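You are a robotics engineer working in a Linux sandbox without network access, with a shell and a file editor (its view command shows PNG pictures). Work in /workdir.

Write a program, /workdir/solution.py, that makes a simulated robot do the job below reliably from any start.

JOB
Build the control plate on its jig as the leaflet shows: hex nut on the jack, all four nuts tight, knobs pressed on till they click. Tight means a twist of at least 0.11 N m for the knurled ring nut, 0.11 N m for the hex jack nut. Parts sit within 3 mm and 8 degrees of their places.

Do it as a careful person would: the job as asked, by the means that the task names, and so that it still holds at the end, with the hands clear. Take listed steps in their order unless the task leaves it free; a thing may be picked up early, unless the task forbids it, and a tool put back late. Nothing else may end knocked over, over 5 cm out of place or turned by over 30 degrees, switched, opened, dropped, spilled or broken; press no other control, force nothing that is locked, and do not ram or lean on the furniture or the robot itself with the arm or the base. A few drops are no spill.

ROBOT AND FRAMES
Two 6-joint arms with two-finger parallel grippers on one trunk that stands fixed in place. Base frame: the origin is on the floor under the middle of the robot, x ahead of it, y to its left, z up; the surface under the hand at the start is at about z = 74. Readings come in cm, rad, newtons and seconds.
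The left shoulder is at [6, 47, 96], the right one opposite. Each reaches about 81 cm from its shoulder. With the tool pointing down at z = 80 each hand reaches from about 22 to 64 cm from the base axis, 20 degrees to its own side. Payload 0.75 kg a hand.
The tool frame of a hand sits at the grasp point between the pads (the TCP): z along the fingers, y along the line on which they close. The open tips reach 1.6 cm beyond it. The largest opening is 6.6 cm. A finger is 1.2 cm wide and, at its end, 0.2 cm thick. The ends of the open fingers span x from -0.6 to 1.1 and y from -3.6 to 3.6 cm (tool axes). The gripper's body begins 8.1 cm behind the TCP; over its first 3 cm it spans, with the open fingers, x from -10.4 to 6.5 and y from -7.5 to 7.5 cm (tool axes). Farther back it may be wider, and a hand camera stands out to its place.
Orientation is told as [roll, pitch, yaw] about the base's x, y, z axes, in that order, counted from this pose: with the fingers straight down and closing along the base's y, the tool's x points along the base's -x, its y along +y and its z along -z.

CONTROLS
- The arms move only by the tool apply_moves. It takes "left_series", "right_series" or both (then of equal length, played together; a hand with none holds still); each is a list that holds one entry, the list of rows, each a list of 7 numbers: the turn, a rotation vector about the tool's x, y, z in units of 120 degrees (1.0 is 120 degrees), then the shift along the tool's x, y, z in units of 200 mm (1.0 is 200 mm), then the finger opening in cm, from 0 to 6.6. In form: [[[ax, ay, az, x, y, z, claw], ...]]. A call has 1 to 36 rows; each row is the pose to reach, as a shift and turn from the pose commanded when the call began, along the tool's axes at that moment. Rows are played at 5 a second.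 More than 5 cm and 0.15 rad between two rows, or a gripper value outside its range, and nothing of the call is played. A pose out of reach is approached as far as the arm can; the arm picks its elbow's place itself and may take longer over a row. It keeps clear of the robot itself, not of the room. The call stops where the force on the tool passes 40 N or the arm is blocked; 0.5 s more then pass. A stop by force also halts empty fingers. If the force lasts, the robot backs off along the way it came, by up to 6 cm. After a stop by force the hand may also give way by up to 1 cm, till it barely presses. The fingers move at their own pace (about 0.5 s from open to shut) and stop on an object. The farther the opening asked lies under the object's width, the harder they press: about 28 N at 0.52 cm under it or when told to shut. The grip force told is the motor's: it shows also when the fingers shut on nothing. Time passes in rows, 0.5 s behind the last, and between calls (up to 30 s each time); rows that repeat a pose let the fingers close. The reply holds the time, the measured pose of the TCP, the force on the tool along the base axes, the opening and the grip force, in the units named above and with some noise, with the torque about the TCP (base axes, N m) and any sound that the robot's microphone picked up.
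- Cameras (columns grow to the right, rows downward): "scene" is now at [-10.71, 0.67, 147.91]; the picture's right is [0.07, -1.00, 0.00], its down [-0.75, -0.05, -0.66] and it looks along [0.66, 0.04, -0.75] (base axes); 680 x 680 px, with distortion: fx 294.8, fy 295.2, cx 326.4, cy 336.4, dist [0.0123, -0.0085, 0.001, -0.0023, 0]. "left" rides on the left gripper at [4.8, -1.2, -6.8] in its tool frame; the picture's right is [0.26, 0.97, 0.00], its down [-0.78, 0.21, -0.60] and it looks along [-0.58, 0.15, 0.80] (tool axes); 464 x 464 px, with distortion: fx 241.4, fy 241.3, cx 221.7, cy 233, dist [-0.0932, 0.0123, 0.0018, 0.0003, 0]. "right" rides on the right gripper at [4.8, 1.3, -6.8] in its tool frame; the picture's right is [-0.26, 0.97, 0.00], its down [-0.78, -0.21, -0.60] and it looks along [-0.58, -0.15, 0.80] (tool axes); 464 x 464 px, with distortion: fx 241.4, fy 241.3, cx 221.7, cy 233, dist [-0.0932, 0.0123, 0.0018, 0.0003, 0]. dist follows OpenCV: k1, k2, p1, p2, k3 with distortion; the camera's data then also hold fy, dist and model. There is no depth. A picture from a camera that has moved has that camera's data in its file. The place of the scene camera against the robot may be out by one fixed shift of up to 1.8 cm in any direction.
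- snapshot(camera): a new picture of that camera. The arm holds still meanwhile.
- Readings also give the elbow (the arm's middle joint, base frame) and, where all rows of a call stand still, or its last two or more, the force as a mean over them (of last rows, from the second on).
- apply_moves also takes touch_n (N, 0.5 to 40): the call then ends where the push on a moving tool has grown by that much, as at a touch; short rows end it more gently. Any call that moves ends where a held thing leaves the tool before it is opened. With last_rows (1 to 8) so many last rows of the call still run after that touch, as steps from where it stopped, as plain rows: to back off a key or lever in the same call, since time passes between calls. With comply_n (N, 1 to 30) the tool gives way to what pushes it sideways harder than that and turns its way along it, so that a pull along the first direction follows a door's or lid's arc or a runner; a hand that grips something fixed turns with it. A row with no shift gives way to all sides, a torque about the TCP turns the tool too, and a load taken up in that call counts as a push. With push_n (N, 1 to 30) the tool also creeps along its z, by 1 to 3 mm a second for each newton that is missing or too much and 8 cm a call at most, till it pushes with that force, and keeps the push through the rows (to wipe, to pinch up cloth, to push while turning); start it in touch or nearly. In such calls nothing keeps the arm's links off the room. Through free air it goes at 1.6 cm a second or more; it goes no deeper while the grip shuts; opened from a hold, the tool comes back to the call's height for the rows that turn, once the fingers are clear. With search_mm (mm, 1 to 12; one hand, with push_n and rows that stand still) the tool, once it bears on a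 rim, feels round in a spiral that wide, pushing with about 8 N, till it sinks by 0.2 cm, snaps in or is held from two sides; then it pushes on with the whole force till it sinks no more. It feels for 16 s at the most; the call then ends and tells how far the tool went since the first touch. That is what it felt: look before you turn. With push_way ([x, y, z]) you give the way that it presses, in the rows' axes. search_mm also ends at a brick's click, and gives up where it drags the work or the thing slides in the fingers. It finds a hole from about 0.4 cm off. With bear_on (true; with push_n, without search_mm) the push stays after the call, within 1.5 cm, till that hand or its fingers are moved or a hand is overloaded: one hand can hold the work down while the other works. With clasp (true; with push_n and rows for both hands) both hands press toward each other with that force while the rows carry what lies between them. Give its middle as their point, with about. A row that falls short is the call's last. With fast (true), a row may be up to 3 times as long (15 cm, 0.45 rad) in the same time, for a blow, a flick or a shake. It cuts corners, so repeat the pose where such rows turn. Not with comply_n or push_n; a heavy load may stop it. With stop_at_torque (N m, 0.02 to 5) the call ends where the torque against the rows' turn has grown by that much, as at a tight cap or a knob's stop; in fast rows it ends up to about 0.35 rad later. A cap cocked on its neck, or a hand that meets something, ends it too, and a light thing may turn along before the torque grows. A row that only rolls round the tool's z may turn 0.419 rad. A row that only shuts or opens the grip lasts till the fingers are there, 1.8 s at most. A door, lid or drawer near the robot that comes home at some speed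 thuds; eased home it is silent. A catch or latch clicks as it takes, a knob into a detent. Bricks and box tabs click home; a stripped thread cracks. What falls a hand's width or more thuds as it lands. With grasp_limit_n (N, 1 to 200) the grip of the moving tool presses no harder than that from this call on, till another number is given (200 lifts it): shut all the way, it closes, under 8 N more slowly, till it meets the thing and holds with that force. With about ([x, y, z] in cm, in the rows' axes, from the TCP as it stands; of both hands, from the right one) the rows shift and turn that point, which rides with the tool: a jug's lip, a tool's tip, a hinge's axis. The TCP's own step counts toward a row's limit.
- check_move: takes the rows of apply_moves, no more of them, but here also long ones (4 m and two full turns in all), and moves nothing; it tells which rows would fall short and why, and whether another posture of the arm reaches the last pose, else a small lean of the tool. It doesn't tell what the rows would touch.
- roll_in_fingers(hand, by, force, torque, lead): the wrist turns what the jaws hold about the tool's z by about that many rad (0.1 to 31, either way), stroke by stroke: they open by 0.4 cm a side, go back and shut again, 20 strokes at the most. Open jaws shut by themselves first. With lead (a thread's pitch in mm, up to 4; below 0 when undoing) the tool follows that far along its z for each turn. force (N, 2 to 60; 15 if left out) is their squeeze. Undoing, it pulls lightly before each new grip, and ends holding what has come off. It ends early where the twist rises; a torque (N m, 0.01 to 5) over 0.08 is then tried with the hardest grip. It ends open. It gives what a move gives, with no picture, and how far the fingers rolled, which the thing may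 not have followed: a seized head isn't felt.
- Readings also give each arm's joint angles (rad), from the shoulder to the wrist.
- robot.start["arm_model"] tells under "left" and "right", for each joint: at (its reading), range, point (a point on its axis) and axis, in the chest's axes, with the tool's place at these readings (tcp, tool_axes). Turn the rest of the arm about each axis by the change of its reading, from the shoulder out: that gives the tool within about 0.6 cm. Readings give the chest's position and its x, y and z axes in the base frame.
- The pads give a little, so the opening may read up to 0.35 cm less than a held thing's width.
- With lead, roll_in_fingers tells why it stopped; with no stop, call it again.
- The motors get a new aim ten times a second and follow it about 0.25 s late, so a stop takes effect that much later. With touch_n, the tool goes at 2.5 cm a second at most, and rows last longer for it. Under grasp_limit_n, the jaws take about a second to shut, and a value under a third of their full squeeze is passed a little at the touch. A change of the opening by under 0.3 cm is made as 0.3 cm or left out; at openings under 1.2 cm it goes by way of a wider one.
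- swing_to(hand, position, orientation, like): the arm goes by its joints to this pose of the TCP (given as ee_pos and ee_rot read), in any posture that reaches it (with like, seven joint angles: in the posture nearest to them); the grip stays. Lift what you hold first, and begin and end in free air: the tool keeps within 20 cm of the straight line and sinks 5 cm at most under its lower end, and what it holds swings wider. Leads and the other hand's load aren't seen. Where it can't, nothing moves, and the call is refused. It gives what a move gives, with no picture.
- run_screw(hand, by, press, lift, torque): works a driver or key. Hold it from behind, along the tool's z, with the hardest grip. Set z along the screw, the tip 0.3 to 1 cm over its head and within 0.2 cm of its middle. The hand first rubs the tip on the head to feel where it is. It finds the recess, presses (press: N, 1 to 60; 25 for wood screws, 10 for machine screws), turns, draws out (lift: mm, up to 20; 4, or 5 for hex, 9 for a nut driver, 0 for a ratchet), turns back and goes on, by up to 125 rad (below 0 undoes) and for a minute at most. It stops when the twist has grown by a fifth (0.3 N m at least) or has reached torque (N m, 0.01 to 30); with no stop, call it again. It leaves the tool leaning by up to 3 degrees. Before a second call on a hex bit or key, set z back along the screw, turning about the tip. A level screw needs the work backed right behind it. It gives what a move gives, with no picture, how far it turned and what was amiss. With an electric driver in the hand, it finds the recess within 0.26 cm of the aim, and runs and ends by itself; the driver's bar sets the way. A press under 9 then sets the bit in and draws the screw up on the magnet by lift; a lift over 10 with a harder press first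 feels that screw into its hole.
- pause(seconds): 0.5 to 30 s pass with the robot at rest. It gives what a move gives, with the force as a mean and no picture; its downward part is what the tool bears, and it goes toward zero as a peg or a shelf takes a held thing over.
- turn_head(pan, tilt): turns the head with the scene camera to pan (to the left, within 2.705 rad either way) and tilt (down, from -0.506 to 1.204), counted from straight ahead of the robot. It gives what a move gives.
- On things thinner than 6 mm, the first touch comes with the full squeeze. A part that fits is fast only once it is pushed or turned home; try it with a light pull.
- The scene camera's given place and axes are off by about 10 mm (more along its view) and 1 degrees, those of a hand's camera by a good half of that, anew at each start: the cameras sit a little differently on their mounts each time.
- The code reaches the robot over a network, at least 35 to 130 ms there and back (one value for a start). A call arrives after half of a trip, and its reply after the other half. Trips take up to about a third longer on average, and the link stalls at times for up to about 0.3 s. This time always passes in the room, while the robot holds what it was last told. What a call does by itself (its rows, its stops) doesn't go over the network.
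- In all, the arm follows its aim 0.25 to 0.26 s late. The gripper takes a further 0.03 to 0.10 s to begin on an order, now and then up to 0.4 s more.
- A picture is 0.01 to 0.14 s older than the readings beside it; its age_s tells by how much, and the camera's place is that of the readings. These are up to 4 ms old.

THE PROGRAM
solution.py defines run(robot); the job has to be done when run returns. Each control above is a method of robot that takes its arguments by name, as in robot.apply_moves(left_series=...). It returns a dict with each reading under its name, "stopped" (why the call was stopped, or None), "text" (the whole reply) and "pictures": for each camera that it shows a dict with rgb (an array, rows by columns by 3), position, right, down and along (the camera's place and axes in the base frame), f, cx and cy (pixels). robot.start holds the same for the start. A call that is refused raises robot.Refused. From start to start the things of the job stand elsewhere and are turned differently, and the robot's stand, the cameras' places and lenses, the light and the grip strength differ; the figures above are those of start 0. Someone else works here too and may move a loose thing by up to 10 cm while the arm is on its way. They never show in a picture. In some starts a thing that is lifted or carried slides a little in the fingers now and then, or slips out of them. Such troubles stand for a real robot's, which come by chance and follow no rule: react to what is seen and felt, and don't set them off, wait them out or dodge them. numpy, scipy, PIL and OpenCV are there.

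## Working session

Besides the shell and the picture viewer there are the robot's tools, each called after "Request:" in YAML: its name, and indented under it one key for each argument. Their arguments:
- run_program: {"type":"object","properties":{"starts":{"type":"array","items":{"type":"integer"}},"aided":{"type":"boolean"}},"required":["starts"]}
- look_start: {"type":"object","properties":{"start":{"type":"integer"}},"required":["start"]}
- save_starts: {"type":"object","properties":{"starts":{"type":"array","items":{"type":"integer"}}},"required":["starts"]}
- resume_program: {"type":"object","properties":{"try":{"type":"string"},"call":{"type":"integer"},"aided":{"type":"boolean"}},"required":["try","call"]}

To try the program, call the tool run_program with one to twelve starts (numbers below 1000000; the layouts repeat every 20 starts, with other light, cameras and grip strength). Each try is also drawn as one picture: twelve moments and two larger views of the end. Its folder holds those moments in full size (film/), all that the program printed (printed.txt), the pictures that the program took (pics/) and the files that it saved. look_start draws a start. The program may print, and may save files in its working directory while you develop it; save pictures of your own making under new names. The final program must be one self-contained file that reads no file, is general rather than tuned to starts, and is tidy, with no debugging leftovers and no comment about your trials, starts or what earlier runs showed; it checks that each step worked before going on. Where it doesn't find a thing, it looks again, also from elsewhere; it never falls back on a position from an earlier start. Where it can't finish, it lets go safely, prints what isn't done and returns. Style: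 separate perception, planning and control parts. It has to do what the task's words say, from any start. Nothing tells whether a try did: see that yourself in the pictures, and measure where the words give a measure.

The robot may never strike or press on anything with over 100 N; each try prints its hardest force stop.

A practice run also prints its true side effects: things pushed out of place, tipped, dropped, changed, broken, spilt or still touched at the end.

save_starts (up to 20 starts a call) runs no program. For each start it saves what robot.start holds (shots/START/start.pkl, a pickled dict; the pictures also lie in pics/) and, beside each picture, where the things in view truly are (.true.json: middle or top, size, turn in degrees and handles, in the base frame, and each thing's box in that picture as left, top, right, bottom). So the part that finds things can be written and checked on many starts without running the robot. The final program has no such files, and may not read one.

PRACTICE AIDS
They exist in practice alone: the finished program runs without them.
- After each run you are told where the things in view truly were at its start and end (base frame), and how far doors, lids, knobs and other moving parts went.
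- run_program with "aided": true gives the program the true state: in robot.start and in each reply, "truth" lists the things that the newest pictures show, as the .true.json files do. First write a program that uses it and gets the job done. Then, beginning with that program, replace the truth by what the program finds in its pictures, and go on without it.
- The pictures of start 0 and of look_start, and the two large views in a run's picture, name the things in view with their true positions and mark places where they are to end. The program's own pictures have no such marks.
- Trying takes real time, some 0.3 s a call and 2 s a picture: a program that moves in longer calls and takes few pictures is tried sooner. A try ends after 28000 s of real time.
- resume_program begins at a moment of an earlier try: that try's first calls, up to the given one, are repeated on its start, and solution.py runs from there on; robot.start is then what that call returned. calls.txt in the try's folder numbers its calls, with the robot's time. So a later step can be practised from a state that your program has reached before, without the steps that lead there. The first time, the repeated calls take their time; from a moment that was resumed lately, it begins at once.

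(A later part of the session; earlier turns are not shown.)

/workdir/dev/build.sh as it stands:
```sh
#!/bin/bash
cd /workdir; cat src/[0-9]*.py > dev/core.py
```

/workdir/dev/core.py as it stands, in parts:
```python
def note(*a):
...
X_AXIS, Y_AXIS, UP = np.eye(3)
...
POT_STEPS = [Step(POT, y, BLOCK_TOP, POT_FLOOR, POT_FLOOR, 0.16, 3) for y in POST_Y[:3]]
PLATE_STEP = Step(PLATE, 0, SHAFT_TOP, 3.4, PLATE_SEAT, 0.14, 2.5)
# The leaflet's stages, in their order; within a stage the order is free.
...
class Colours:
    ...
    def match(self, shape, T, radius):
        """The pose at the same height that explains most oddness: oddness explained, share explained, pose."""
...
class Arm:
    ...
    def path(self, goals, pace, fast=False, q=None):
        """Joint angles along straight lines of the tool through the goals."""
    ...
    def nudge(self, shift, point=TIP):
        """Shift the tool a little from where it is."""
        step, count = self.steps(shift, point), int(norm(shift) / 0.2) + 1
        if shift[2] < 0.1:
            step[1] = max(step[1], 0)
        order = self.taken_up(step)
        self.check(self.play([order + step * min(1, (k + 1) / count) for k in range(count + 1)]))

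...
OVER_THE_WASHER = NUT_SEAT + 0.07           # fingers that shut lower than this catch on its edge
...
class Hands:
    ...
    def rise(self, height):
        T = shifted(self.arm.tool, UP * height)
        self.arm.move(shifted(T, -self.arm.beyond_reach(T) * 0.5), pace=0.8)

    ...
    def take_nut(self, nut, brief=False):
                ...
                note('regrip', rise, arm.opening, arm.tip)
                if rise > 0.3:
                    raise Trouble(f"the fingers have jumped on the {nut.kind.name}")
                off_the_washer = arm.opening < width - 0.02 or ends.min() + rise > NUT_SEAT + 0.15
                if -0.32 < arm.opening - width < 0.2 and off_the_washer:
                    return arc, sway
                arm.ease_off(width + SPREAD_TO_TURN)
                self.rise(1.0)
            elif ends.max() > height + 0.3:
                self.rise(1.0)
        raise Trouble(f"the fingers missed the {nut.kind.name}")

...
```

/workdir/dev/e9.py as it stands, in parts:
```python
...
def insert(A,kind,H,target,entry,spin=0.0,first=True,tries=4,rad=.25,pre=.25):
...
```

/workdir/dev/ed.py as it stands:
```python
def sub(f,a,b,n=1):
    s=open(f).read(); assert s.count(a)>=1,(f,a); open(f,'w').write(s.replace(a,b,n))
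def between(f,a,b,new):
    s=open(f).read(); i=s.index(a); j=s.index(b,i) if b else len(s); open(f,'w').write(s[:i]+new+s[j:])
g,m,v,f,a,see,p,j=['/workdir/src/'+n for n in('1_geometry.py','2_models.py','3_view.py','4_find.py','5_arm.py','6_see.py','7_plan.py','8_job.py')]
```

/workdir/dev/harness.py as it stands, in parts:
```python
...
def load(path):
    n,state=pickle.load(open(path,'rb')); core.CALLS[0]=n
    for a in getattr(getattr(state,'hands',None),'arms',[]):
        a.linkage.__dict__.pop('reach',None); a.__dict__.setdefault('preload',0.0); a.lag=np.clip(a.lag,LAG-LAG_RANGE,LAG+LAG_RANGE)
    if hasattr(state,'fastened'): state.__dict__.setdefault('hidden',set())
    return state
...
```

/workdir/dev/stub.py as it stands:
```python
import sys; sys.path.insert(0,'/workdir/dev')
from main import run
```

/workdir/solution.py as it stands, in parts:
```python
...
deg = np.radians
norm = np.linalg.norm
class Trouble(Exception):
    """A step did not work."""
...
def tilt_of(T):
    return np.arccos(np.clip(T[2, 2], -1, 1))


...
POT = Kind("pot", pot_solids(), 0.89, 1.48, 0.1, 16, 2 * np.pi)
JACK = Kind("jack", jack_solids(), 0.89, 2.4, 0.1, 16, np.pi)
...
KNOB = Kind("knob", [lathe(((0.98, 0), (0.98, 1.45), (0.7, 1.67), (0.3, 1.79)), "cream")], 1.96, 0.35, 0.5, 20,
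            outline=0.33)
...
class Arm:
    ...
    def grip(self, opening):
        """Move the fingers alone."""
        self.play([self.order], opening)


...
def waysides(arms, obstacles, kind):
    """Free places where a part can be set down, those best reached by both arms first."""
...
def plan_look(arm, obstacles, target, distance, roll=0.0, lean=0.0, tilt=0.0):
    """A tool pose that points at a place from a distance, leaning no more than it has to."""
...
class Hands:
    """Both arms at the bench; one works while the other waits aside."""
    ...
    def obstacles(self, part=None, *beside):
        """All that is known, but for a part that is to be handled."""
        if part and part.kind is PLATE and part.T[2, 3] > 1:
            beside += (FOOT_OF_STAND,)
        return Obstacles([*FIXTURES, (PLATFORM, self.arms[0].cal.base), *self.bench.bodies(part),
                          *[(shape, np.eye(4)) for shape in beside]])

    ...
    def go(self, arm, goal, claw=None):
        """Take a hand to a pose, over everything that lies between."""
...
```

View /workdir/v/m.png

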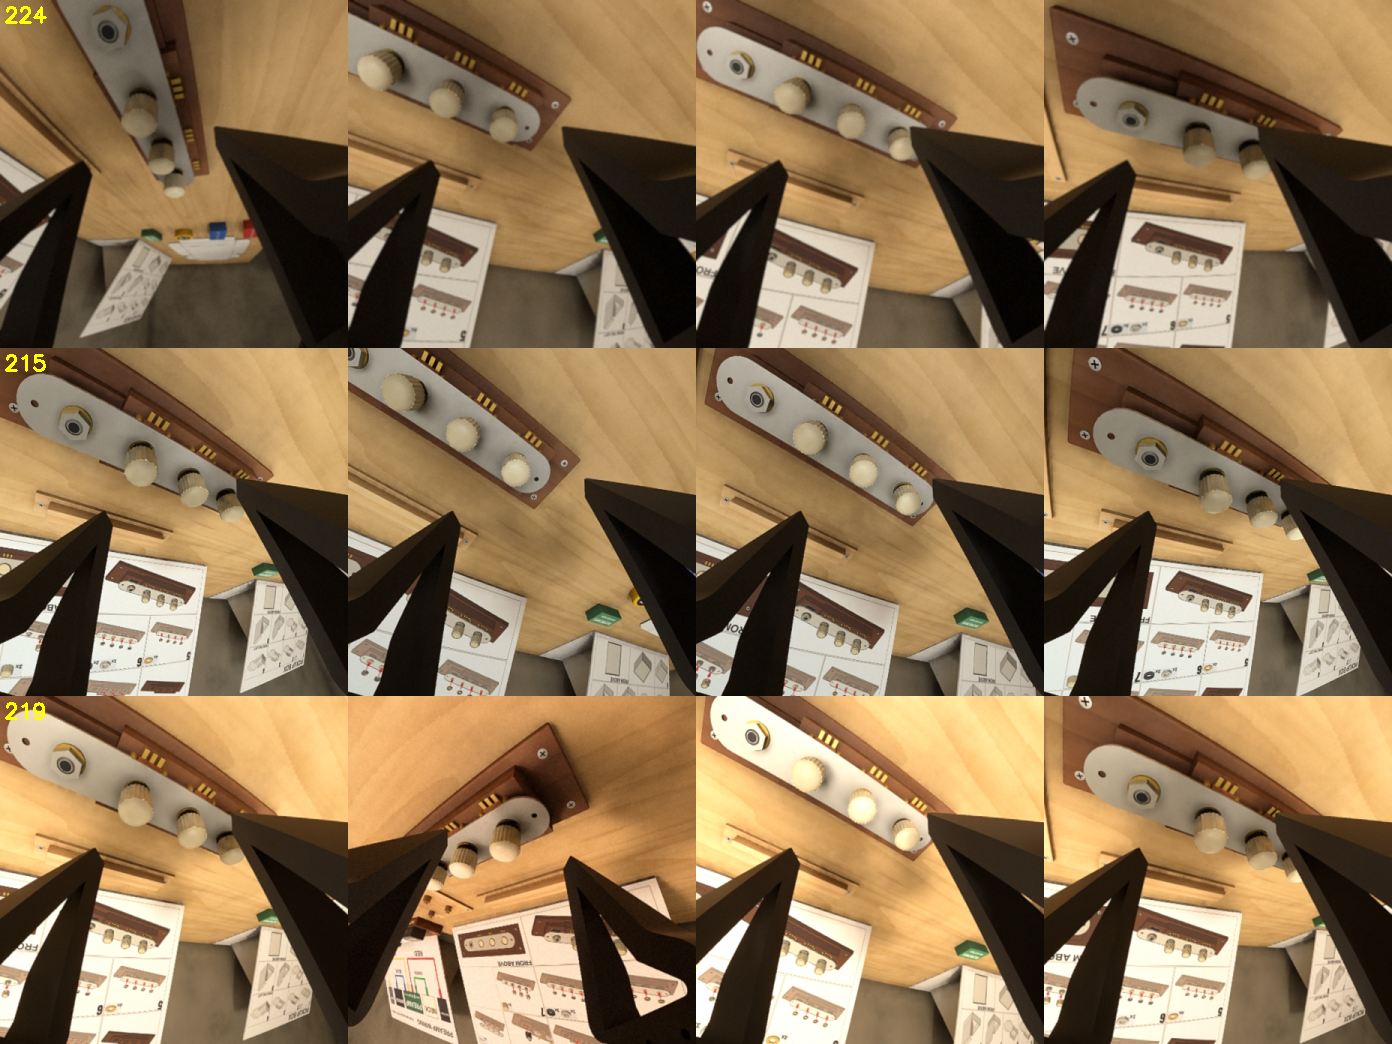

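```bash
cd /workdir && for s in 218 226 222; do echo == $s; grep "TASK\|stroke \[0.13\|stroke \[\] " runs/052_start$s/log.txt | grep -v "TASK fetch [wpjk]" | cut -c1-170; done
```

```text
== 218
[364] TASK fetch ring nut -2.100 t 547.200 cpu 66 real 606
[433] TASK fasten ring nut -2.100 t 632.900 cpu 71 real 694
[537] stroke [0.13] 0 0.700 0.210 True [ 0.2  -0.09 -0.1 ] [ 0.161 -2.091  3.638] [ 0.7 -0.4  0.2] 1.550 -0.001
[539] stroke [] 0 0.250 0.228 False [-0.01  0.01  0.19] [ 0.136 -2.121  3.609] [-8.6 -8.2  8. ] 1.570 -0.025
[546] stroke [0.13] 0 0.700 0.278 True [-0.19  0.14 -0.09] [ 0.237 -2.106  3.572] [2.7 2.1 1.4] 1.560 -0.001
[548] stroke [] 0 0.250 0.231 False [ 0.16 -0.12  0.2 ] [ 0.189 -2.172  3.532] [-5.8 -6.1  7. ] 1.570 -0.023
[551] TASK fetch hex nut -6.300 t 795.500 cpu 73 real 1041
[575] TASK fasten hex nut -6.300 t 825.000 cpu 74 real 1085
[654] stroke [0.13] 0 0.700 0.072 True [ 0.14 -0.13 -0.12] [ 0.122 -6.242  3.595] [0.  1.4 0.2] 1.420 -0.000
[656] stroke [] 0 0.120 0.080 False [ 0.21 -0.13  0.39] [ 0.091 -6.26   3.585] [-6.1 -7.2  7.5] 1.430 -0.042
[664] stroke [0.13] 0 0.700 0.064 True [ 0.08 -0.04 -0.18] [ 0.15  -6.235  3.599] [-1.4 -1.  -0.1] 1.420 -0.000
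[666] stroke [] 0 0.120 0.072 False [-0.17  0.11  0.35] [ 0.13  -6.259  3.578] [-2.9 -3.8 10.9] 1.420 -0.050
[669] TASK fetch ring nut 2.100 t 956.000 cpu 76 real 1385
[697] TASK fasten ring nut 2.100 t 992.000 cpu 78 real 1432
[792] stroke [0.13] 0 0.700 0.156 True [ 0.22 -0.11 -0.15] [0.173 2.175 3.574] [-8.4 -9.3 -1.5] 1.580 0.001
[794] stroke [] 0 0.250 0.226 False [-0.04  0.08  0.09] [0.301 2.106 3.5  ] [1.5 1.  8. ] 1.560 -0.025
[804] stroke [0.13] 0 0.700 0.121 True [ 0.17 -0.16 -0.08] [0.214 2.197 3.587] [-5.6 -5.6  0. ] 1.560 0.001
[806] stroke [] 0 0.250 0.224 False [-0.1   0.07  0.19] [0.203 2.125 3.573] [-5.4 -5.1  6.4] 1.570 -0.027
[851] TASK fetch ring nut 6.300 t 1201.800 cpu 82 real 1891
[880] TASK fasten ring nut 6.300 t 1242.200 cpu 84 real 1940
[1012] stroke [0.13] 0 0.700 0.108 True [-0.13 -0.07 -0.11] [-0.012  6.17   3.514] [-8.2  9.1 -0.6] 1.570 0.002
[1014] stroke [] 0 0.250 0.215 False [-0.22  0.06  0.2 ] [0.015 6.048 3.474] [-12.3  11.4   8.7] 1.580 -0.036
[1021] stroke [0.13] 0 0.700 0.142 True [-0.08  0.04 -0.1 ] [0.004 6.16  3.641] [-6.8  7.5 -0.6] 1.560 0.002
[1023] stroke [] 0 0.250 0.233 False [0.14 0.29 0.11] [0.021 6.074 3.543] [ 1.7 -3.6 10.6] 1.580 -0.017
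[1055] TASK fasten knob 6.300 t 1487.000 cpu 88 real 2503
[1101] TASK fasten knob 2.100 t 1542.300 cpu 91 real 2602
[1178] TASK fasten knob -2.100 t 1641.200 cpu 95 real 2738
== 226
[370] TASK fetch ring nut 2.100 t 524.000 cpu 51 real 668
[397] TASK fetch ring nut 2.100 t 557.800 cpu 53 real 697
[431] TASK fasten ring nut 2.100 t 601.900 cpu 55 real 738
[519] stroke [0.13] 0 0.700 0.231 True [-0.03 -0.01 -0.04] [0.006 1.977 3.568] [ 1.5 -0.6  0.4] 1.540 0.000
[521] stroke [] 0 0.250 0.221 False [-0.05  0.07  0.28] [-0.053  1.938  3.56 ] [-6.3  5.9  7.5] 1.540 -0.030
[544] TASK fasten ring nut 2.100 t 764.300 cpu 58 real 1059
[562] stroke [0.13] 0 0.700 0.215 True [-0.17  0.01 -0.08] [-0.009  1.892  3.52 ] [1.5 0.4 0. ] 1.540 -0.002
[564] stroke [] 0 0.250 0.230 False [-0.01  0.06  0.28] [-0.024  1.975  3.529] [-3.6  2.3  6.3] 1.560 -0.025
[573] stroke [0.13] 0 0.700 0.396 True [-0.09  0.   -0.06] [0.002 1.873 3.592] [ 0.5 -0.4  1.4] 1.540 -0.002
[575] stroke [] 0 0.250 0.234 False [0.19 0.19 0.19] [-0.043  1.837  3.574] [-0.8  0.1  7.7] 1.560 -0.021
[578] TASK fetch ring nut -2.100 t 805.500 cpu 58 real 1150
[606] TASK fasten ring nut -2.100 t 843.000 cpu 60 real 1185
[703] stroke [0.13] 0 0.700 0.287 True [ 0.12  0.18 -0.19] [ 0.042 -2.254  3.565] [10.  -7.9  4.5] 1.540 -0.002
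[705] stroke [] 0 0.250 0.214 False [-0.08 -0.06  0.28] [ 0.014 -2.218  3.583] [-4.3  4.1  6.1] 1.540 -0.042
[713] stroke [0.13] 0 0.700 0.030 True [ 0.19  0.16 -0.17] [ 0.072 -2.302  3.54 ] [ 8.8 -8.8  4.2] 1.540 -0.002
[715] stroke [] 0 0.250 0.225 False [-0.15 -0.07  0.18] [ 0.021 -2.3    3.529] [-8.6  8.2  6.9] 1.560 -0.031
[718] TASK fetch ring nut 6.300 t 1003.400 cpu 62 real 1566
[744] TASK fetch ring nut 6.300 t 1037.000 cpu 64 real 1594
[773] TASK fasten ring nut 6.300 t 1074.700 cpu 65 real 1631
[871] stroke [0.13] 0 0.700 0.348 True [-0.08 -0.03 -0.13] [-0.004  6.303  3.448] [0.8 0.3 1. ] 1.560 0.002
[873] stroke [] 0 0.250 0.226 False [0.08 0.2  0.19] [0.029 6.305 3.431] [-4.3  2.4  6.2] 1.560 -0.025
[881] stroke [0.13] 0 0.700 0.037 True [-0.05  0.04 -0.1 ] [0.078 6.131 3.564] [0.9 0.2 0.1] 1.560 0.002
[883] stroke [] 0 0.250 0.224 False [-0.13 -0.13  0.17] [0.069 6.083 3.554] [-7.2  4.3  5.8] 1.560 -0.026
[886] TASK fetch hex nut -6.300 t 1234.000 cpu 67 real 1962
[906] TASK fetch hex nut -6.300 t 1263.200 cpu 68 real 1978
[929] TASK fasten hex nut -6.300 t 1289.800 cpu 69 real 2022
[1036] stroke [0.13] 0 0.700 0.060 True [-0.08 -0.04 -0.19] [ 0.058 -6.526  3.555] [ 4.  -3.9  3.2] 1.430 -0.000
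[1038] stroke [] 0 0.120 0.088 False [-0.01  0.16  0.26] [-0.006 -6.509  3.543] [-4.7  5.2  8. ] 1.430 -0.035
[1061] stroke [0.13] 0 0.700 0.043 True [-0.04 -0.01 -0.13] [ 0.018 -6.485  3.556] [ 3.1 -4.   2.3] 1.430 -0.000
[1063] stroke [] 0 0.120 0.088 False [0.21 0.25 0.29] [-0.002 -6.506  3.525] [ 1.7 -1.1 13.1] 1.430 -0.034
[1095] TASK fasten knob 6.300 t 1521.600 cpu 74 real 2507
[1143] TASK fasten knob 2.100 t 1582.100 cpu 76 real 2625
[1193] TASK fasten knob -2.100 t 1638.700 cpu 79 real 2733
== 222
[531] TASK fetch hex nut -6.300 t 728.100 cpu 70 real 771
[551] TASK fasten hex nut -6.300 t 751.700 cpu 72 real 809
[641] stroke [0.13] 0 0.700 0.072 True [-0.13  0.15 -0.08] [ 0.336 -6.319  3.534] [10.2  8.4  3. ] 1.410 -0.001
[643] stroke [] 0 0.120 0.082 False [ 0.03 -0.13  0.38] [ 0.333 -6.365  3.514] [-3.8 -3.6  8.3] 1.440 -0.042
[658] stroke [0.13] 0 0.700 0.049 True [-0.19  0.2  -0.09] [ 0.202 -6.323  3.451] [7.1 5.1 1.3] 1.410 -0.001
[660] stroke [] 0 0.120 0.097 False [ 0.17 -0.1   0.27] [ 0.2   -6.35   3.421] [-9.9 -8.8  9.1] 1.410 -0.026
[663] TASK fetch ring nut -2.100 t 905.800 cpu 74 real 1231
[695] TASK fasten ring nut -2.100 t 944.100 cpu 76 real 1281
[811] stroke [0.13] 0 0.700 0.217 True [-0.16  0.23 -0.09] [ 0.285 -2.08   3.65 ] [8.  7.1 2.7] 1.540 -0.002
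[813] stroke [] 0 0.250 0.221 False [-0.3   0.16  0.2 ] [ 0.276 -2.142  3.606] [ 0.  -0.4  9.2] 1.570 -0.034
[830] stroke [0.13] 0 0.700 0.202 True [-0.18  0.24 -0.14] [ 0.272 -2.085  3.586] [8.8 7.8 2.3] 1.570 -0.002
[832] stroke [] 0 0.250 0.224 False [ 0.06 -0.26  0.18] [ 0.293 -2.126  3.512] [-7.  -6.5  8.4] 1.600 -0.031
[835] TASK fetch ring nut 2.100 t 1141.300 cpu 78 real 1721
[862] TASK fasten ring nut 2.100 t 1173.900 cpu 80 real 1758
[939] TASK fasten ring nut 2.100 t 1276.700 cpu 82 real 1956
[1075] stroke [0.13] 0 0.700 0.302 True [-0.18  0.18 -0.06] [0.118 2.189 3.67 ] [6.6 8.3 1.4] 1.570 0.001
[1077] stroke [] 0 0.250 0.227 False [ 0.11 -0.13  0.13] [0.138 2.173 3.608] [-10.6 -10.9   6.5] 1.570 -0.026
[1088] stroke [0.13] 0 0.700 0.371 True [-0.19  0.16 -0.06] [-0.003  2.034  3.624] [7.3 8.3 1.4] 1.570 0.001
[1090] stroke [] 0 0.250 0.232 False [ 0.19 -0.19  0.18] [-0.051  2.033  3.553] [-12.9 -12.9   6.3] 1.570 -0.020
[1093] TASK fetch ring nut 6.300 t 1481.000 cpu 84 real 2418
[1122] TASK fasten ring nut 6.300 t 1517.500 cpu 86 real 2466
[1401] stroke [0.13] 0 0.700 0.644 True [-0.03 -0.04 -0.09] [0.101 5.993 3.65 ] [-5.4  3.6  0.7] 1.570 0.000
[1403] stroke [] 0 0.250 0.225 False [-0.16 -0.16  0.12] [0.062 5.84  3.653] [-9.2  8.6  4.4] 1.600 -0.024
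[1414] stroke [0.13] 0 0.700 0.111 True [ 0.08  0.12 -0.04] [0.11  6.192 3.682] [ 6.1 -6.7  2.3] 1.540 -0.000
[1416] stroke [] 0 0.250 0.226 False [-0.19 -0.08  0.13] [0.12  6.219 3.597] [-12.7  12.6   7.3] 1.570 -0.023
[1449] TASK fasten knob 6.300 t 1935.100 cpu 93 real 3466
[1496] TASK fasten knob 2.100 t 1995.900 cpu 95 real 3631
[1548] TASK fasten knob -2.100 t 2064.500 cpu 98 real 3766
```

```bash
cd /workdir && for s in 212 224 226 214; do echo == $s; grep -B14 "TROUBLE" runs/052_start$s/log.txt | grep -v station | cut -c1-170; done; echo; grep -B22 "TROUBLE the fingers missed" runs/052_start222/log.txt | cut -c1-170
```

```text
== 212
[443] glide 0 [ 0.008 -0.113  0.115]
[443] poised [3.511 3.497] 0.113
[443] glide 0 [ 0.008 -0.113  0.115]
[443] poised [3.511 3.497] 0.113
[443] glide 0 [ 0.008 -0.113  0.115]
[443] poised [3.511 3.497] 0.113
[443] glide 0 [ 0.008 -0.113  0.115]
[443] poised [3.511 3.497] 0.113
[443] glide 0 [ 0.008 -0.113  0.115]
[443] poised [3.511 3.497] 0.113
[443] glide 0 [ 0.008 -0.113  0.115]
[443] poised [3.511 3.497] 0.113
[443] glide 0 [ 0.008 -0.113  0.115]
[443] poised [3.511 3.497] 0.113
[443] TROUBLE the fingers missed the ring nut
== 224
[1121] glide 0 [-0.069 -0.09  -0.095]
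[1121] poised [3.654 3.776] 0.113
[1121] glide 0 [-0.069 -0.09  -0.095]
[1121] poised [3.654 3.776] 0.113
[1121] glide 0 [-0.069 -0.09  -0.095]
[1121] poised [3.654 3.776] 0.113
[1121] glide 0 [-0.069 -0.09  -0.095]
[1121] poised [3.654 3.776] 0.113
[1121] glide 0 [-0.069 -0.09  -0.095]
[1121] poised [3.654 3.776] 0.113
[1121] glide 0 [-0.069 -0.09  -0.095]
[1121] poised [3.654 3.776] 0.113
[1121] glide 0 [-0.069 -0.09  -0.095]
[1121] poised [3.654 3.776] 0.113
[1121] TROUBLE the fingers missed the ring nut
== 226
[528] glide 0 [0.095 0.022 0.118]
[528] poised [3.502 3.496] 0.097
[528] glide 0 [0.095 0.022 0.118]
[528] poised [3.502 3.496] 0.097
[528] glide 0 [0.095 0.022 0.118]
[528] poised [3.502 3.496] 0.097
[528] glide 0 [0.095 0.022 0.118]
[528] poised [3.502 3.496] 0.097
[528] glide 0 [0.095 0.022 0.118]
[528] poised [3.502 3.496] 0.097
[528] glide 0 [0.095 0.022 0.118]
[528] poised [3.502 3.496] 0.097
[528] glide 0 [0.095 0.022 0.118]
[528] poised [3.502 3.496] 0.097
[528] TROUBLE the fingers missed the ring nut
--
[879] poised [3.588 3.594] 0.065
[880] regrip -0.019 1.540 [0.09  6.179 3.572]
[881] TEXT left stopped in row 3 (left hand): the torque grew by the amount asked; the commanded pose is now the measured one ["left joints allow a turn about the tool's 
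[881] stroke [0.13] 0 0.700 0.037 True [-0.05  0.04 -0.1 ] [0.078 6.131 3.564] [0.9 0.2 0.1] 1.560 0.002
[883] stroke [] 0 0.250 0.224 False [-0.13 -0.13  0.17] [0.069 6.083 3.554] [-7.2  4.3  5.8] 1.560 -0.026
[886] TASK fetch hex nut -6.300 t 1234.000 cpu 67 real 1962
[886] plan hex nut 0.749 right [ 10.647 -21.508   1.6  ] 16.003 False True [ 0.   -6.3   3.75]
[892] found [ 10.647 -21.508   0.   ] [('hex nut', [10.6, -21.5, 1.6], 0, 0, 0.68)]
[892] plan hex nut 0.749 right [ 10.643 -21.499   1.6  ] 16.006 False True [ 0.   -6.3   3.75]
[894] seen hex nut 0.709 [-0.014  0.002  0.004  0.    -0.    -0.002]
[903] glide 8 [-0.028 -0.062 -0.356]
[903] TROUBLE the fingers did not get down round the hex nut
== 214
[181] sight pot 2.100 seated 0.982 10.622 0.655 [0.021 2.08  1.822] 0.044 0.693
[181] sight pot -2.100 seated 0.974 7.706 0.672 [ 0.025 -2.084  1.818] 0.216 1.921
[181] sight jack -6.300 seated 0.921 4.660 0.622 [ 0.019 -6.328  0.797] 0.371 0.495
[183] sight pot 6.300 seated 0.963 7.850 0.692 [0.023 6.277 1.825] 0.482 0.079
[183] sight pot 2.100 seated 0.939 6.797 0.717 [0.01  2.088 1.831] 0.264 0.788
[183] plan plate 0.812 right [11.983  0.009  1.762] 20.066 False True [0.  0.  3.4]
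[187] plate [([12.0, 0.0, 1.7], 1, 0.75), ([12.0, 0.0, 1.7], 1, 0.75), ([12.0, 0.0, 1.7], 1, 0.75), ([12.0, 0.0, 1.7], 1, 0.75)]
[187] found [11.983  0.009  0.   ] [('plate', [12.0, 0.0, 1.7], 0, 1, 0.75)]
[187] plan plate 0.788 right [12.009  0.02   1.726] 15.982 False True [0.  0.  3.4]
[189] seen plate 0.752 [ 0.019 -0.008 -0.016 -0.001  0.     0.   ]
[198] glide 8 [0.045 0.046 0.39 ]
[198] TROUBLE the fingers did not get down round the plate

[916] regrip -0.016 1.570 [0.077 2.431 3.876]
[917] stroke [True, 0.07] 2.200 1.641 1.782 False [-0.18  0.25 -0.02] [0.297 2.118 3.744] [12.5 13.2  9.6] 1.570 0.001
[920] glide 1 [-0.027 -0.006  0.063]
[920] poised [3.622 3.702] 0.028
[921] regrip -0.018 1.570 [-0.011  2.306  3.749]
[922] stroke [True, 0.07] 2.200 1.642 1.791 False [-0.24  0.29  0.  ] [0.281 2.033 3.738] [3.7 3.4 5.5] 1.570 -0.005
[928] glide 4 [ 0.006 -0.039 -0.097]
[928] poised [3.754 3.867] 0.040
[928] glide 0 [ 0.006 -0.039 -0.097]
[928] poised [3.754 3.867] 0.040
[928] glide 0 [ 0.006 -0.039 -0.097]
[928] poised [3.754 3.867] 0.040
[928] glide 0 [ 0.006 -0.039 -0.097]
[928] poised [3.754 3.867] 0.040
[928] glide 0 [ 0.006 -0.039 -0.097]
[928] poised [3.754 3.867] 0.040
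[928] glide 0 [ 0.006 -0.039 -0.097]
[928] poised [3.754 3.867] 0.040
[928] glide 0 [ 0.006 -0.039 -0.097]
[928] poised [3.754 3.867] 0.040
[928] glide 0 [ 0.006 -0.039 -0.097]
[928] poised [3.754 3.867] 0.040
[928] TROUBLE the fingers missed the ring nut
```

```bash
cd /workdir && cat > dev/t52.py <<'E'
from harness import *
import glob,re
for f in sorted(glob.glob('/workdir/runs/0[45]*/log.txt')):
    d=os.path.dirname(f)
    for l in open(f):
        m=re.match(r'\[(\d+)\] sight plate 0 (\w+) ([\d.]+) ([\d.]+) ([\d.]+) \[(.*)\] ([\d.]+) (.*)',l)
        if m and (float(m[7])>1.3 or m[2]!='seated'):
            try: v=pickle.load(open(f'{d}/v{int(m[1]):04d}_sight.pkl','rb'))
            except Exception as e: v=None
            T=v['parts'][0][1] if v and v['parts'][0][0]=='plate' else None
            print(d[-12:],m[1],m[2],m[5],m[6],m[7],None if T is None else np.degrees(T[:2,2]).round(1))
E
cd dev && python3 t52.py; cat ../runs/0[45]*/log.txt | grep -c "sight plate 0"
```

```text
045_start182 1966 askew 0.630 -0.058 -0.033  3.293 3.989 [-3.2 -2.4]
045_start183 454 missing 0.374 -0.023  0.063  3.042 8.704 [-8.6 -1. ]
045_start183 456 missing 0.297 0.006 0.036 3.38  10.050 [10.  -0.5]
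045_start183 461 missing 0.339 -0.01   0.059  3.067 8.467 [-8.1 -2.4]
045_start183 463 missing 0.302 -0.058  0.026  3.105 1.839 [-1.6  0.9]
052_start214 1034 seated 0.757  0.015 -0.035  3.    1.752 [-1.7 -0.1]
052_start224 1381 askew 0.577 -0.003 -0.084  3.095 2.603 [-2.2 -1.4]
052_start224 1383 askew 0.884 -0.007  0.001  3.007 2.782 [-2.8 -0. ]
052_start226 538 askew 0.646  0.079 -0.012  3.048 3.479 [-3.5  0. ]
052_start226 1211 askew 0.644 0.046 0.049 3.068 3.377 [-3.3  0.8]
77
```

```bash
cd /workdir && python3 - <<'E'
import sys; sys.path.insert(0,'dev')
from ed import *
sub(j,'''            elif ends.max() > height + 0.3:
                self.rise(1.0)
''','''            elif ends.min() <= OVER_THE_WASHER or ends.max() > height + 0.3:
                self.rise(1.0)
            else:
                arm.nudge(-UP * 0.05)
''')
sub(m,"PLATE_SEAT, 0.14, 2.5)","PLATE_SEAT, 0.14, 4.5)")
E
bash dev/build.sh
python3 - <<'E'
import glob,re,collections
C=collections.Counter(); N=collections.Counter(); ex=collections.defaultdict(list)
for f in sorted(glob.glob('/workdir/runs/0[345]*/log.txt')):
    task=None; last=''
    for l in open(f):
        m=re.match(r'\[(\d+)\] TASK (\w+) ([a-z ]+?) -?\d',l)
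        if m: task=(m[2],m[3]); N[task]+=1
        if 'TEXT' in l and 'stopped' in l: last=re.sub(r'.*hand\): ([^;]*);.*',r'\1',l).strip()[:40]
        m=re.match(r'\[(\d+)\] TROUBLE (.*)',l)
        if m:
            k=(task,m[2]+(' / '+re.sub(r'\d+','',last) if 'stopped' in m[2] else '')); C[k]+=1; ex[k].append(f.split('/')[-2][:3]+'_'+f.split('start')[1].split('/')[0]+'@'+m[1])
for k,v in sorted(C.items(),key=str): print(v,'/',N[k[0]],k,ex[k][-3:])
print({k:v for k,v in N.items()})
E
```

```text
1 / 61 (('fasten', 'hex nut'), 'the fingers have jumped on the hex nut') ['045_189@1116']
1 / 61 (('fasten', 'hex nut'), 'the fingers missed the hex nut') ['032_122@1608']
3 / 61 (('fasten', 'hex nut'), 'the hex nut does not get tight') ['032_122@941', '032_122@1189', '032_122@1441']
4 / 61 (('fasten', 'hex nut'), 'the hex nut is not to be seen on its post') ['032_122@715', '032_122@1563', '032_122@1630']
2 / 185 (('fasten', 'ring nut'), 'the arm was stopped / the force on the tool passed its limit a') ['041_168@731', '041_168@744']
1 / 185 (('fasten', 'ring nut'), 'the fingers have jumped on the ring nut') ['045_182@1615']
11 / 185 (('fasten', 'ring nut'), 'the fingers missed the ring nut') ['052_222@928', '052_224@1121', '052_226@528']
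8 / 185 (('fasten', 'ring nut'), 'the ring nut does not get tight') ['032_121@2655', '034_142@1182', '034_142@1535']
2 / 185 (('fasten', 'ring nut'), 'the ring nut is not to be seen on its post') ['032_121@2004', '041_168@719']
1 / 54 (('fetch', 'hex nut'), 'the fingers did not get down round the hex nut') ['052_226@903']
2 / 88 (('fetch', 'jack'), 'no jack is to be found') ['035_155@361', '035_155@574']
2 / 88 (('fetch', 'jack'), 'the fingers missed the jack') ['035_153@162', '041_163@145']
5 / 231 (('fetch', 'knob'), 'no knob is to be found') ['034_127@1318', '034_127@1411', '034_127@1430']
3 / 231 (('fetch', 'knob'), 'the fingers did not get down round the knob') ['034_128@1514', '041_165@1021', '041_172@998']
1 / 231 (('fetch', 'knob'), 'the knob does not go into its place') ['034_123@1620']
5 / 231 (('fetch', 'knob'), 'the knob is no longer where it was') ['034_127@1299', '034_127@1392', '052_213@971']
8 / 100 (('fetch', 'plate'), 'no plate is to be found') ['032_120@429', '032_120@469', '045_183@456']
5 / 100 (('fetch', 'plate'), 'the arm was stopped / the held thing left the tool') ['035_144@290', '035_162@248', '045_183@193']
4 / 100 (('fetch', 'plate'), 'the fingers did not get down round the plate') ['045_190@194', '045_190@214', '052_214@198']
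8 / 100 (('fetch', 'plate'), 'the plate cannot be taken') ['035_144@394', '035_144@407', '035_144@420']
1 / 100 (('fetch', 'plate'), 'the plate has left the fingers') ['035_144@315']
1 / 235 (('fetch', 'pot'), 'in recovery the pot cannot be set down as it is held') ['034_129@149']
1 / 235 (('fetch', 'pot'), 'the arm was stopped / the held thing left the tool') ['034_126@78']
3 / 235 (('fetch', 'pot'), 'the fingers did not get down round the pot') ['032_122@130', '034_124@235', '034_129@100']
1 / 235 (('fetch', 'pot'), 'the fingers missed the pot') ['045_185@96']
1 / 235 (('fetch', 'pot'), 'the pot cannot be set down as it is held') ['032_121@79']
3 / 235 (('fetch', 'pot'), 'the pot is no longer where it was') ['035_147@67', '041_164@67', '045_189@68']
1 / 235 (('fetch', 'pot'), 'the pot is not to be seen in the fingers') ['034_129@145']
3 / 199 (('fetch', 'ring nut'), 'the ring nut is no longer where it was') ['035_146@479', '035_157@519', '052_217@554']
34 / 350 (('fetch', 'washer'), 'no washer is to be found') ['035_150@950', '035_150@1013', '035_150@1076']
6 / 350 (('fetch', 'washer'), 'out of reach') ['037_147@628', '037_147@647', '037_147@666']
28 / 350 (('fetch', 'washer'), 'the arm was stopped / the held thing left the tool') ['052_222@398', '052_222@426', '052_229@249']
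4 / 350 (('fetch', 'washer'), 'the fingers missed the washer') ['035_146@364', '035_162@415', '045_193@467']
1 / 350 (('fetch', 'washer'), 'the washer cannot be set down as it is held') ['045_184@460']
3 / 350 (('fetch', 'washer'), 'the washer is no longer where it was') ['034_127@225', '035_147@1394', '045_197@240']
4 / 4 (('take_off', 'jack'), 'the jack is no longer where it was') ['035_155@412', '035_155@451', '035_155@620']
1 / 58 (('take_off', 'knob'), 'the arm was stopped / the force on the tool passed its limit a') ['034_127@1173']
1 / 58 (('take_off', 'knob'), 'the fingers did not get down round the knob') ['034_123@1521']
8 / 8 (('take_off', 'plate'), 'the fingers missed the plate') ['034_129@365', '034_129@384', '034_129@404']
1 / 0 (None, 'in recovery the arm was stopped / the held thing left the tool') ['031_106@468']
6 / 0 (None, 'no hex nut is to be found') ['031_101@1300', '031_101@1364', '031_101@1428']
6 / 0 (None, 'no place to look from') ['031_104@359', '031_104@362', '031_104@365']
1 / 0 (None, 'out of reach') ['031_101@573']
4 / 0 (None, 'the arm was stopped / the held thing left the tool') ['031_102@331', '031_102@351', '031_102@371']
1 / 0 (None, 'the fingers did not get down round the jack') ['031_102@225']
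1 / 0 (None, 'the fingers did not get down round the pot') ['031_118@74']
1 / 0 (None, 'the fingers did not get down round the washer') ['031_100@251']
8 / 0 (None, 'the fingers missed the hex nut') ['031_117@1190', '031_117@1197', '031_117@1204']
1 / 0 (None, 'the fingers missed the jack') ['031_102@187']
18 / 0 (None, 'the fingers missed the ring nut') ['031_118@789', '031_118@796', '031_118@808']
1 / 0 (None, 'the hex nut does not sit right') ['031_101@1042']
1 / 0 (None, 'the jack cannot be set down as it is held') ['031_117@170']
1 / 0 (None, 'the knob cannot be set down as it is held') ['031_103@1613']
1 / 0 (None, 'the knob does not go into its place') ['031_103@1722']
1 / 0 (None, 'the knob is no longer where it was') ['031_103@1743']
4 / 0 (None, 'the pot cannot be set down as it is held') ['031_104@69', '031_104@100', '031_118@108']
3 / 0 (None, 'the ring nut does not get tight') ['031_103@944', '031_103@1242', '031_103@1356']
6 / 0 (None, 'the ring nut does not go into its place') ['031_109@1019', '031_109@1117', '031_109@1205']
1 / 0 (None, 'the ring nut does not sit right') ['031_109@605']
4 / 0 (None, 'the washer cannot be set down as it is held') ['031_103@230', '031_103@307', '031_103@387']
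22 / 0 (None, 'the washer cannot be taken') ['031_115@260', '031_115@265', '031_115@270']
5 / 0 (None, 'the washer does not go into its place') ['031_106@559', '031_106@665', '031_106@767']
1 / 0 (None, 'the washer does not sit right') ['031_100@438']
1 / 0 (None, 'the washer has left the fingers') ['031_106@236']
{('fetch', 'pot'): 235, ('fetch', 'jack'): 88, ('fetch', 'plate'): 100, ('fetch', 'washer'): 350, ('fetch', 'ring nut'): 199, ('fasten', 'ring nut'): 185, ('fetch', 'hex nut'): 54, ('fasten', 'hex nut'): 61, ('tamp', 'pot'): 4, ('take_off', 'pot'): 5, ('fetch', 'knob'): 231, ('take_off', 'knob'): 58, ('fasten', 'knob'): 139, ('take_off', 'plate'): 8, ('take_off', 'ring nut'): 1, ('tamp', 'washer'): 2, ('tamp', 'jack'): 7, ('take_off', 'jack'): 4}
```

```bash
cd /workdir && cat > dev/opts.py <<'E'
from harness import *
import main
def stop(s,task,step,job): return time.time()-main.T0>25*60 or task=='fasten'
def before(s,job):
    kind=[POT,JACK,KNOB][s%3]; hands=job.hands
    job.steps=[st for st in job.steps if st.kind is JACK and kind is JACK or st.y==6.3 and (st.kind is POT and kind is not JACK or st.kind is KNOB and kind is KNOB)]
    put=Hands.put
    def drop(self,target,*a,**k):
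        if self.held is not kind: return put(self,target,*a,**k)
        Hands.put=put; arm=self.arm
        place=waysides([arm],self.obstacles(),kind)[0][:3,3]
        place=min((p[:3,3] for p in waysides(self.arms,self.obstacles(),kind)),key=lambda p:norm((p-arm.tip)[:2]))
        best=None
        for roll in np.arange(-2.6,2.7,0.4):
            for lean in deg([20,30,40]):
                try: T=plan_look(arm,self.obstacles(),place,6,roll,lean)
                except Trouble: continue
                t=abs(tilt_of(T@self.grip)-deg([25,55][s//3%2]))
                if best is None or t<best[0]: best=(t,T)
        self.go(arm,best[1]); note('DROPPING',kind.name,self.load.T[:3,3],np.degrees(tilt_of(self.load.T)))
        arm.grip(4); arm.grip(0)
        raise Trouble('dropped on purpose')
    Hands.put=drop
def after(s,job): pass
E
cp dev/stub.py solution.py; cat dev/harness.py | head -23
```

```text
import pickle, os, time, glob
import numpy as np
import core
from core import *
class Counted:
    """counts calls, keeps truth"""
    def __init__(s,robot): s.r=robot; s.start=robot.start; s.Refused=robot.Refused; s.truth=robot.start.get('truth'); s.last=None
    def __getattr__(s,n):
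        if n.startswith('__') or n=='r': raise AttributeError(n)
        f=getattr(s.r,n)
        def g(**k):
            core.CALLS[0]+=1
            r=f(**k)
            if 'truth' in r: s.truth=r['truth']
            s.last=r
            return r
        return g
    def __reduce__(s): return (int,())
def begin(robot):
    core.LOG[0]=open('log.txt','w')
    return Counted(robot)
def save(name,state):
    pickle.dump((core.CALLS[0],state),open(f'ck_{name}.pkl','wb')); note('CHECKPOINT',name); print('ck',name,core.CALLS[0])
```

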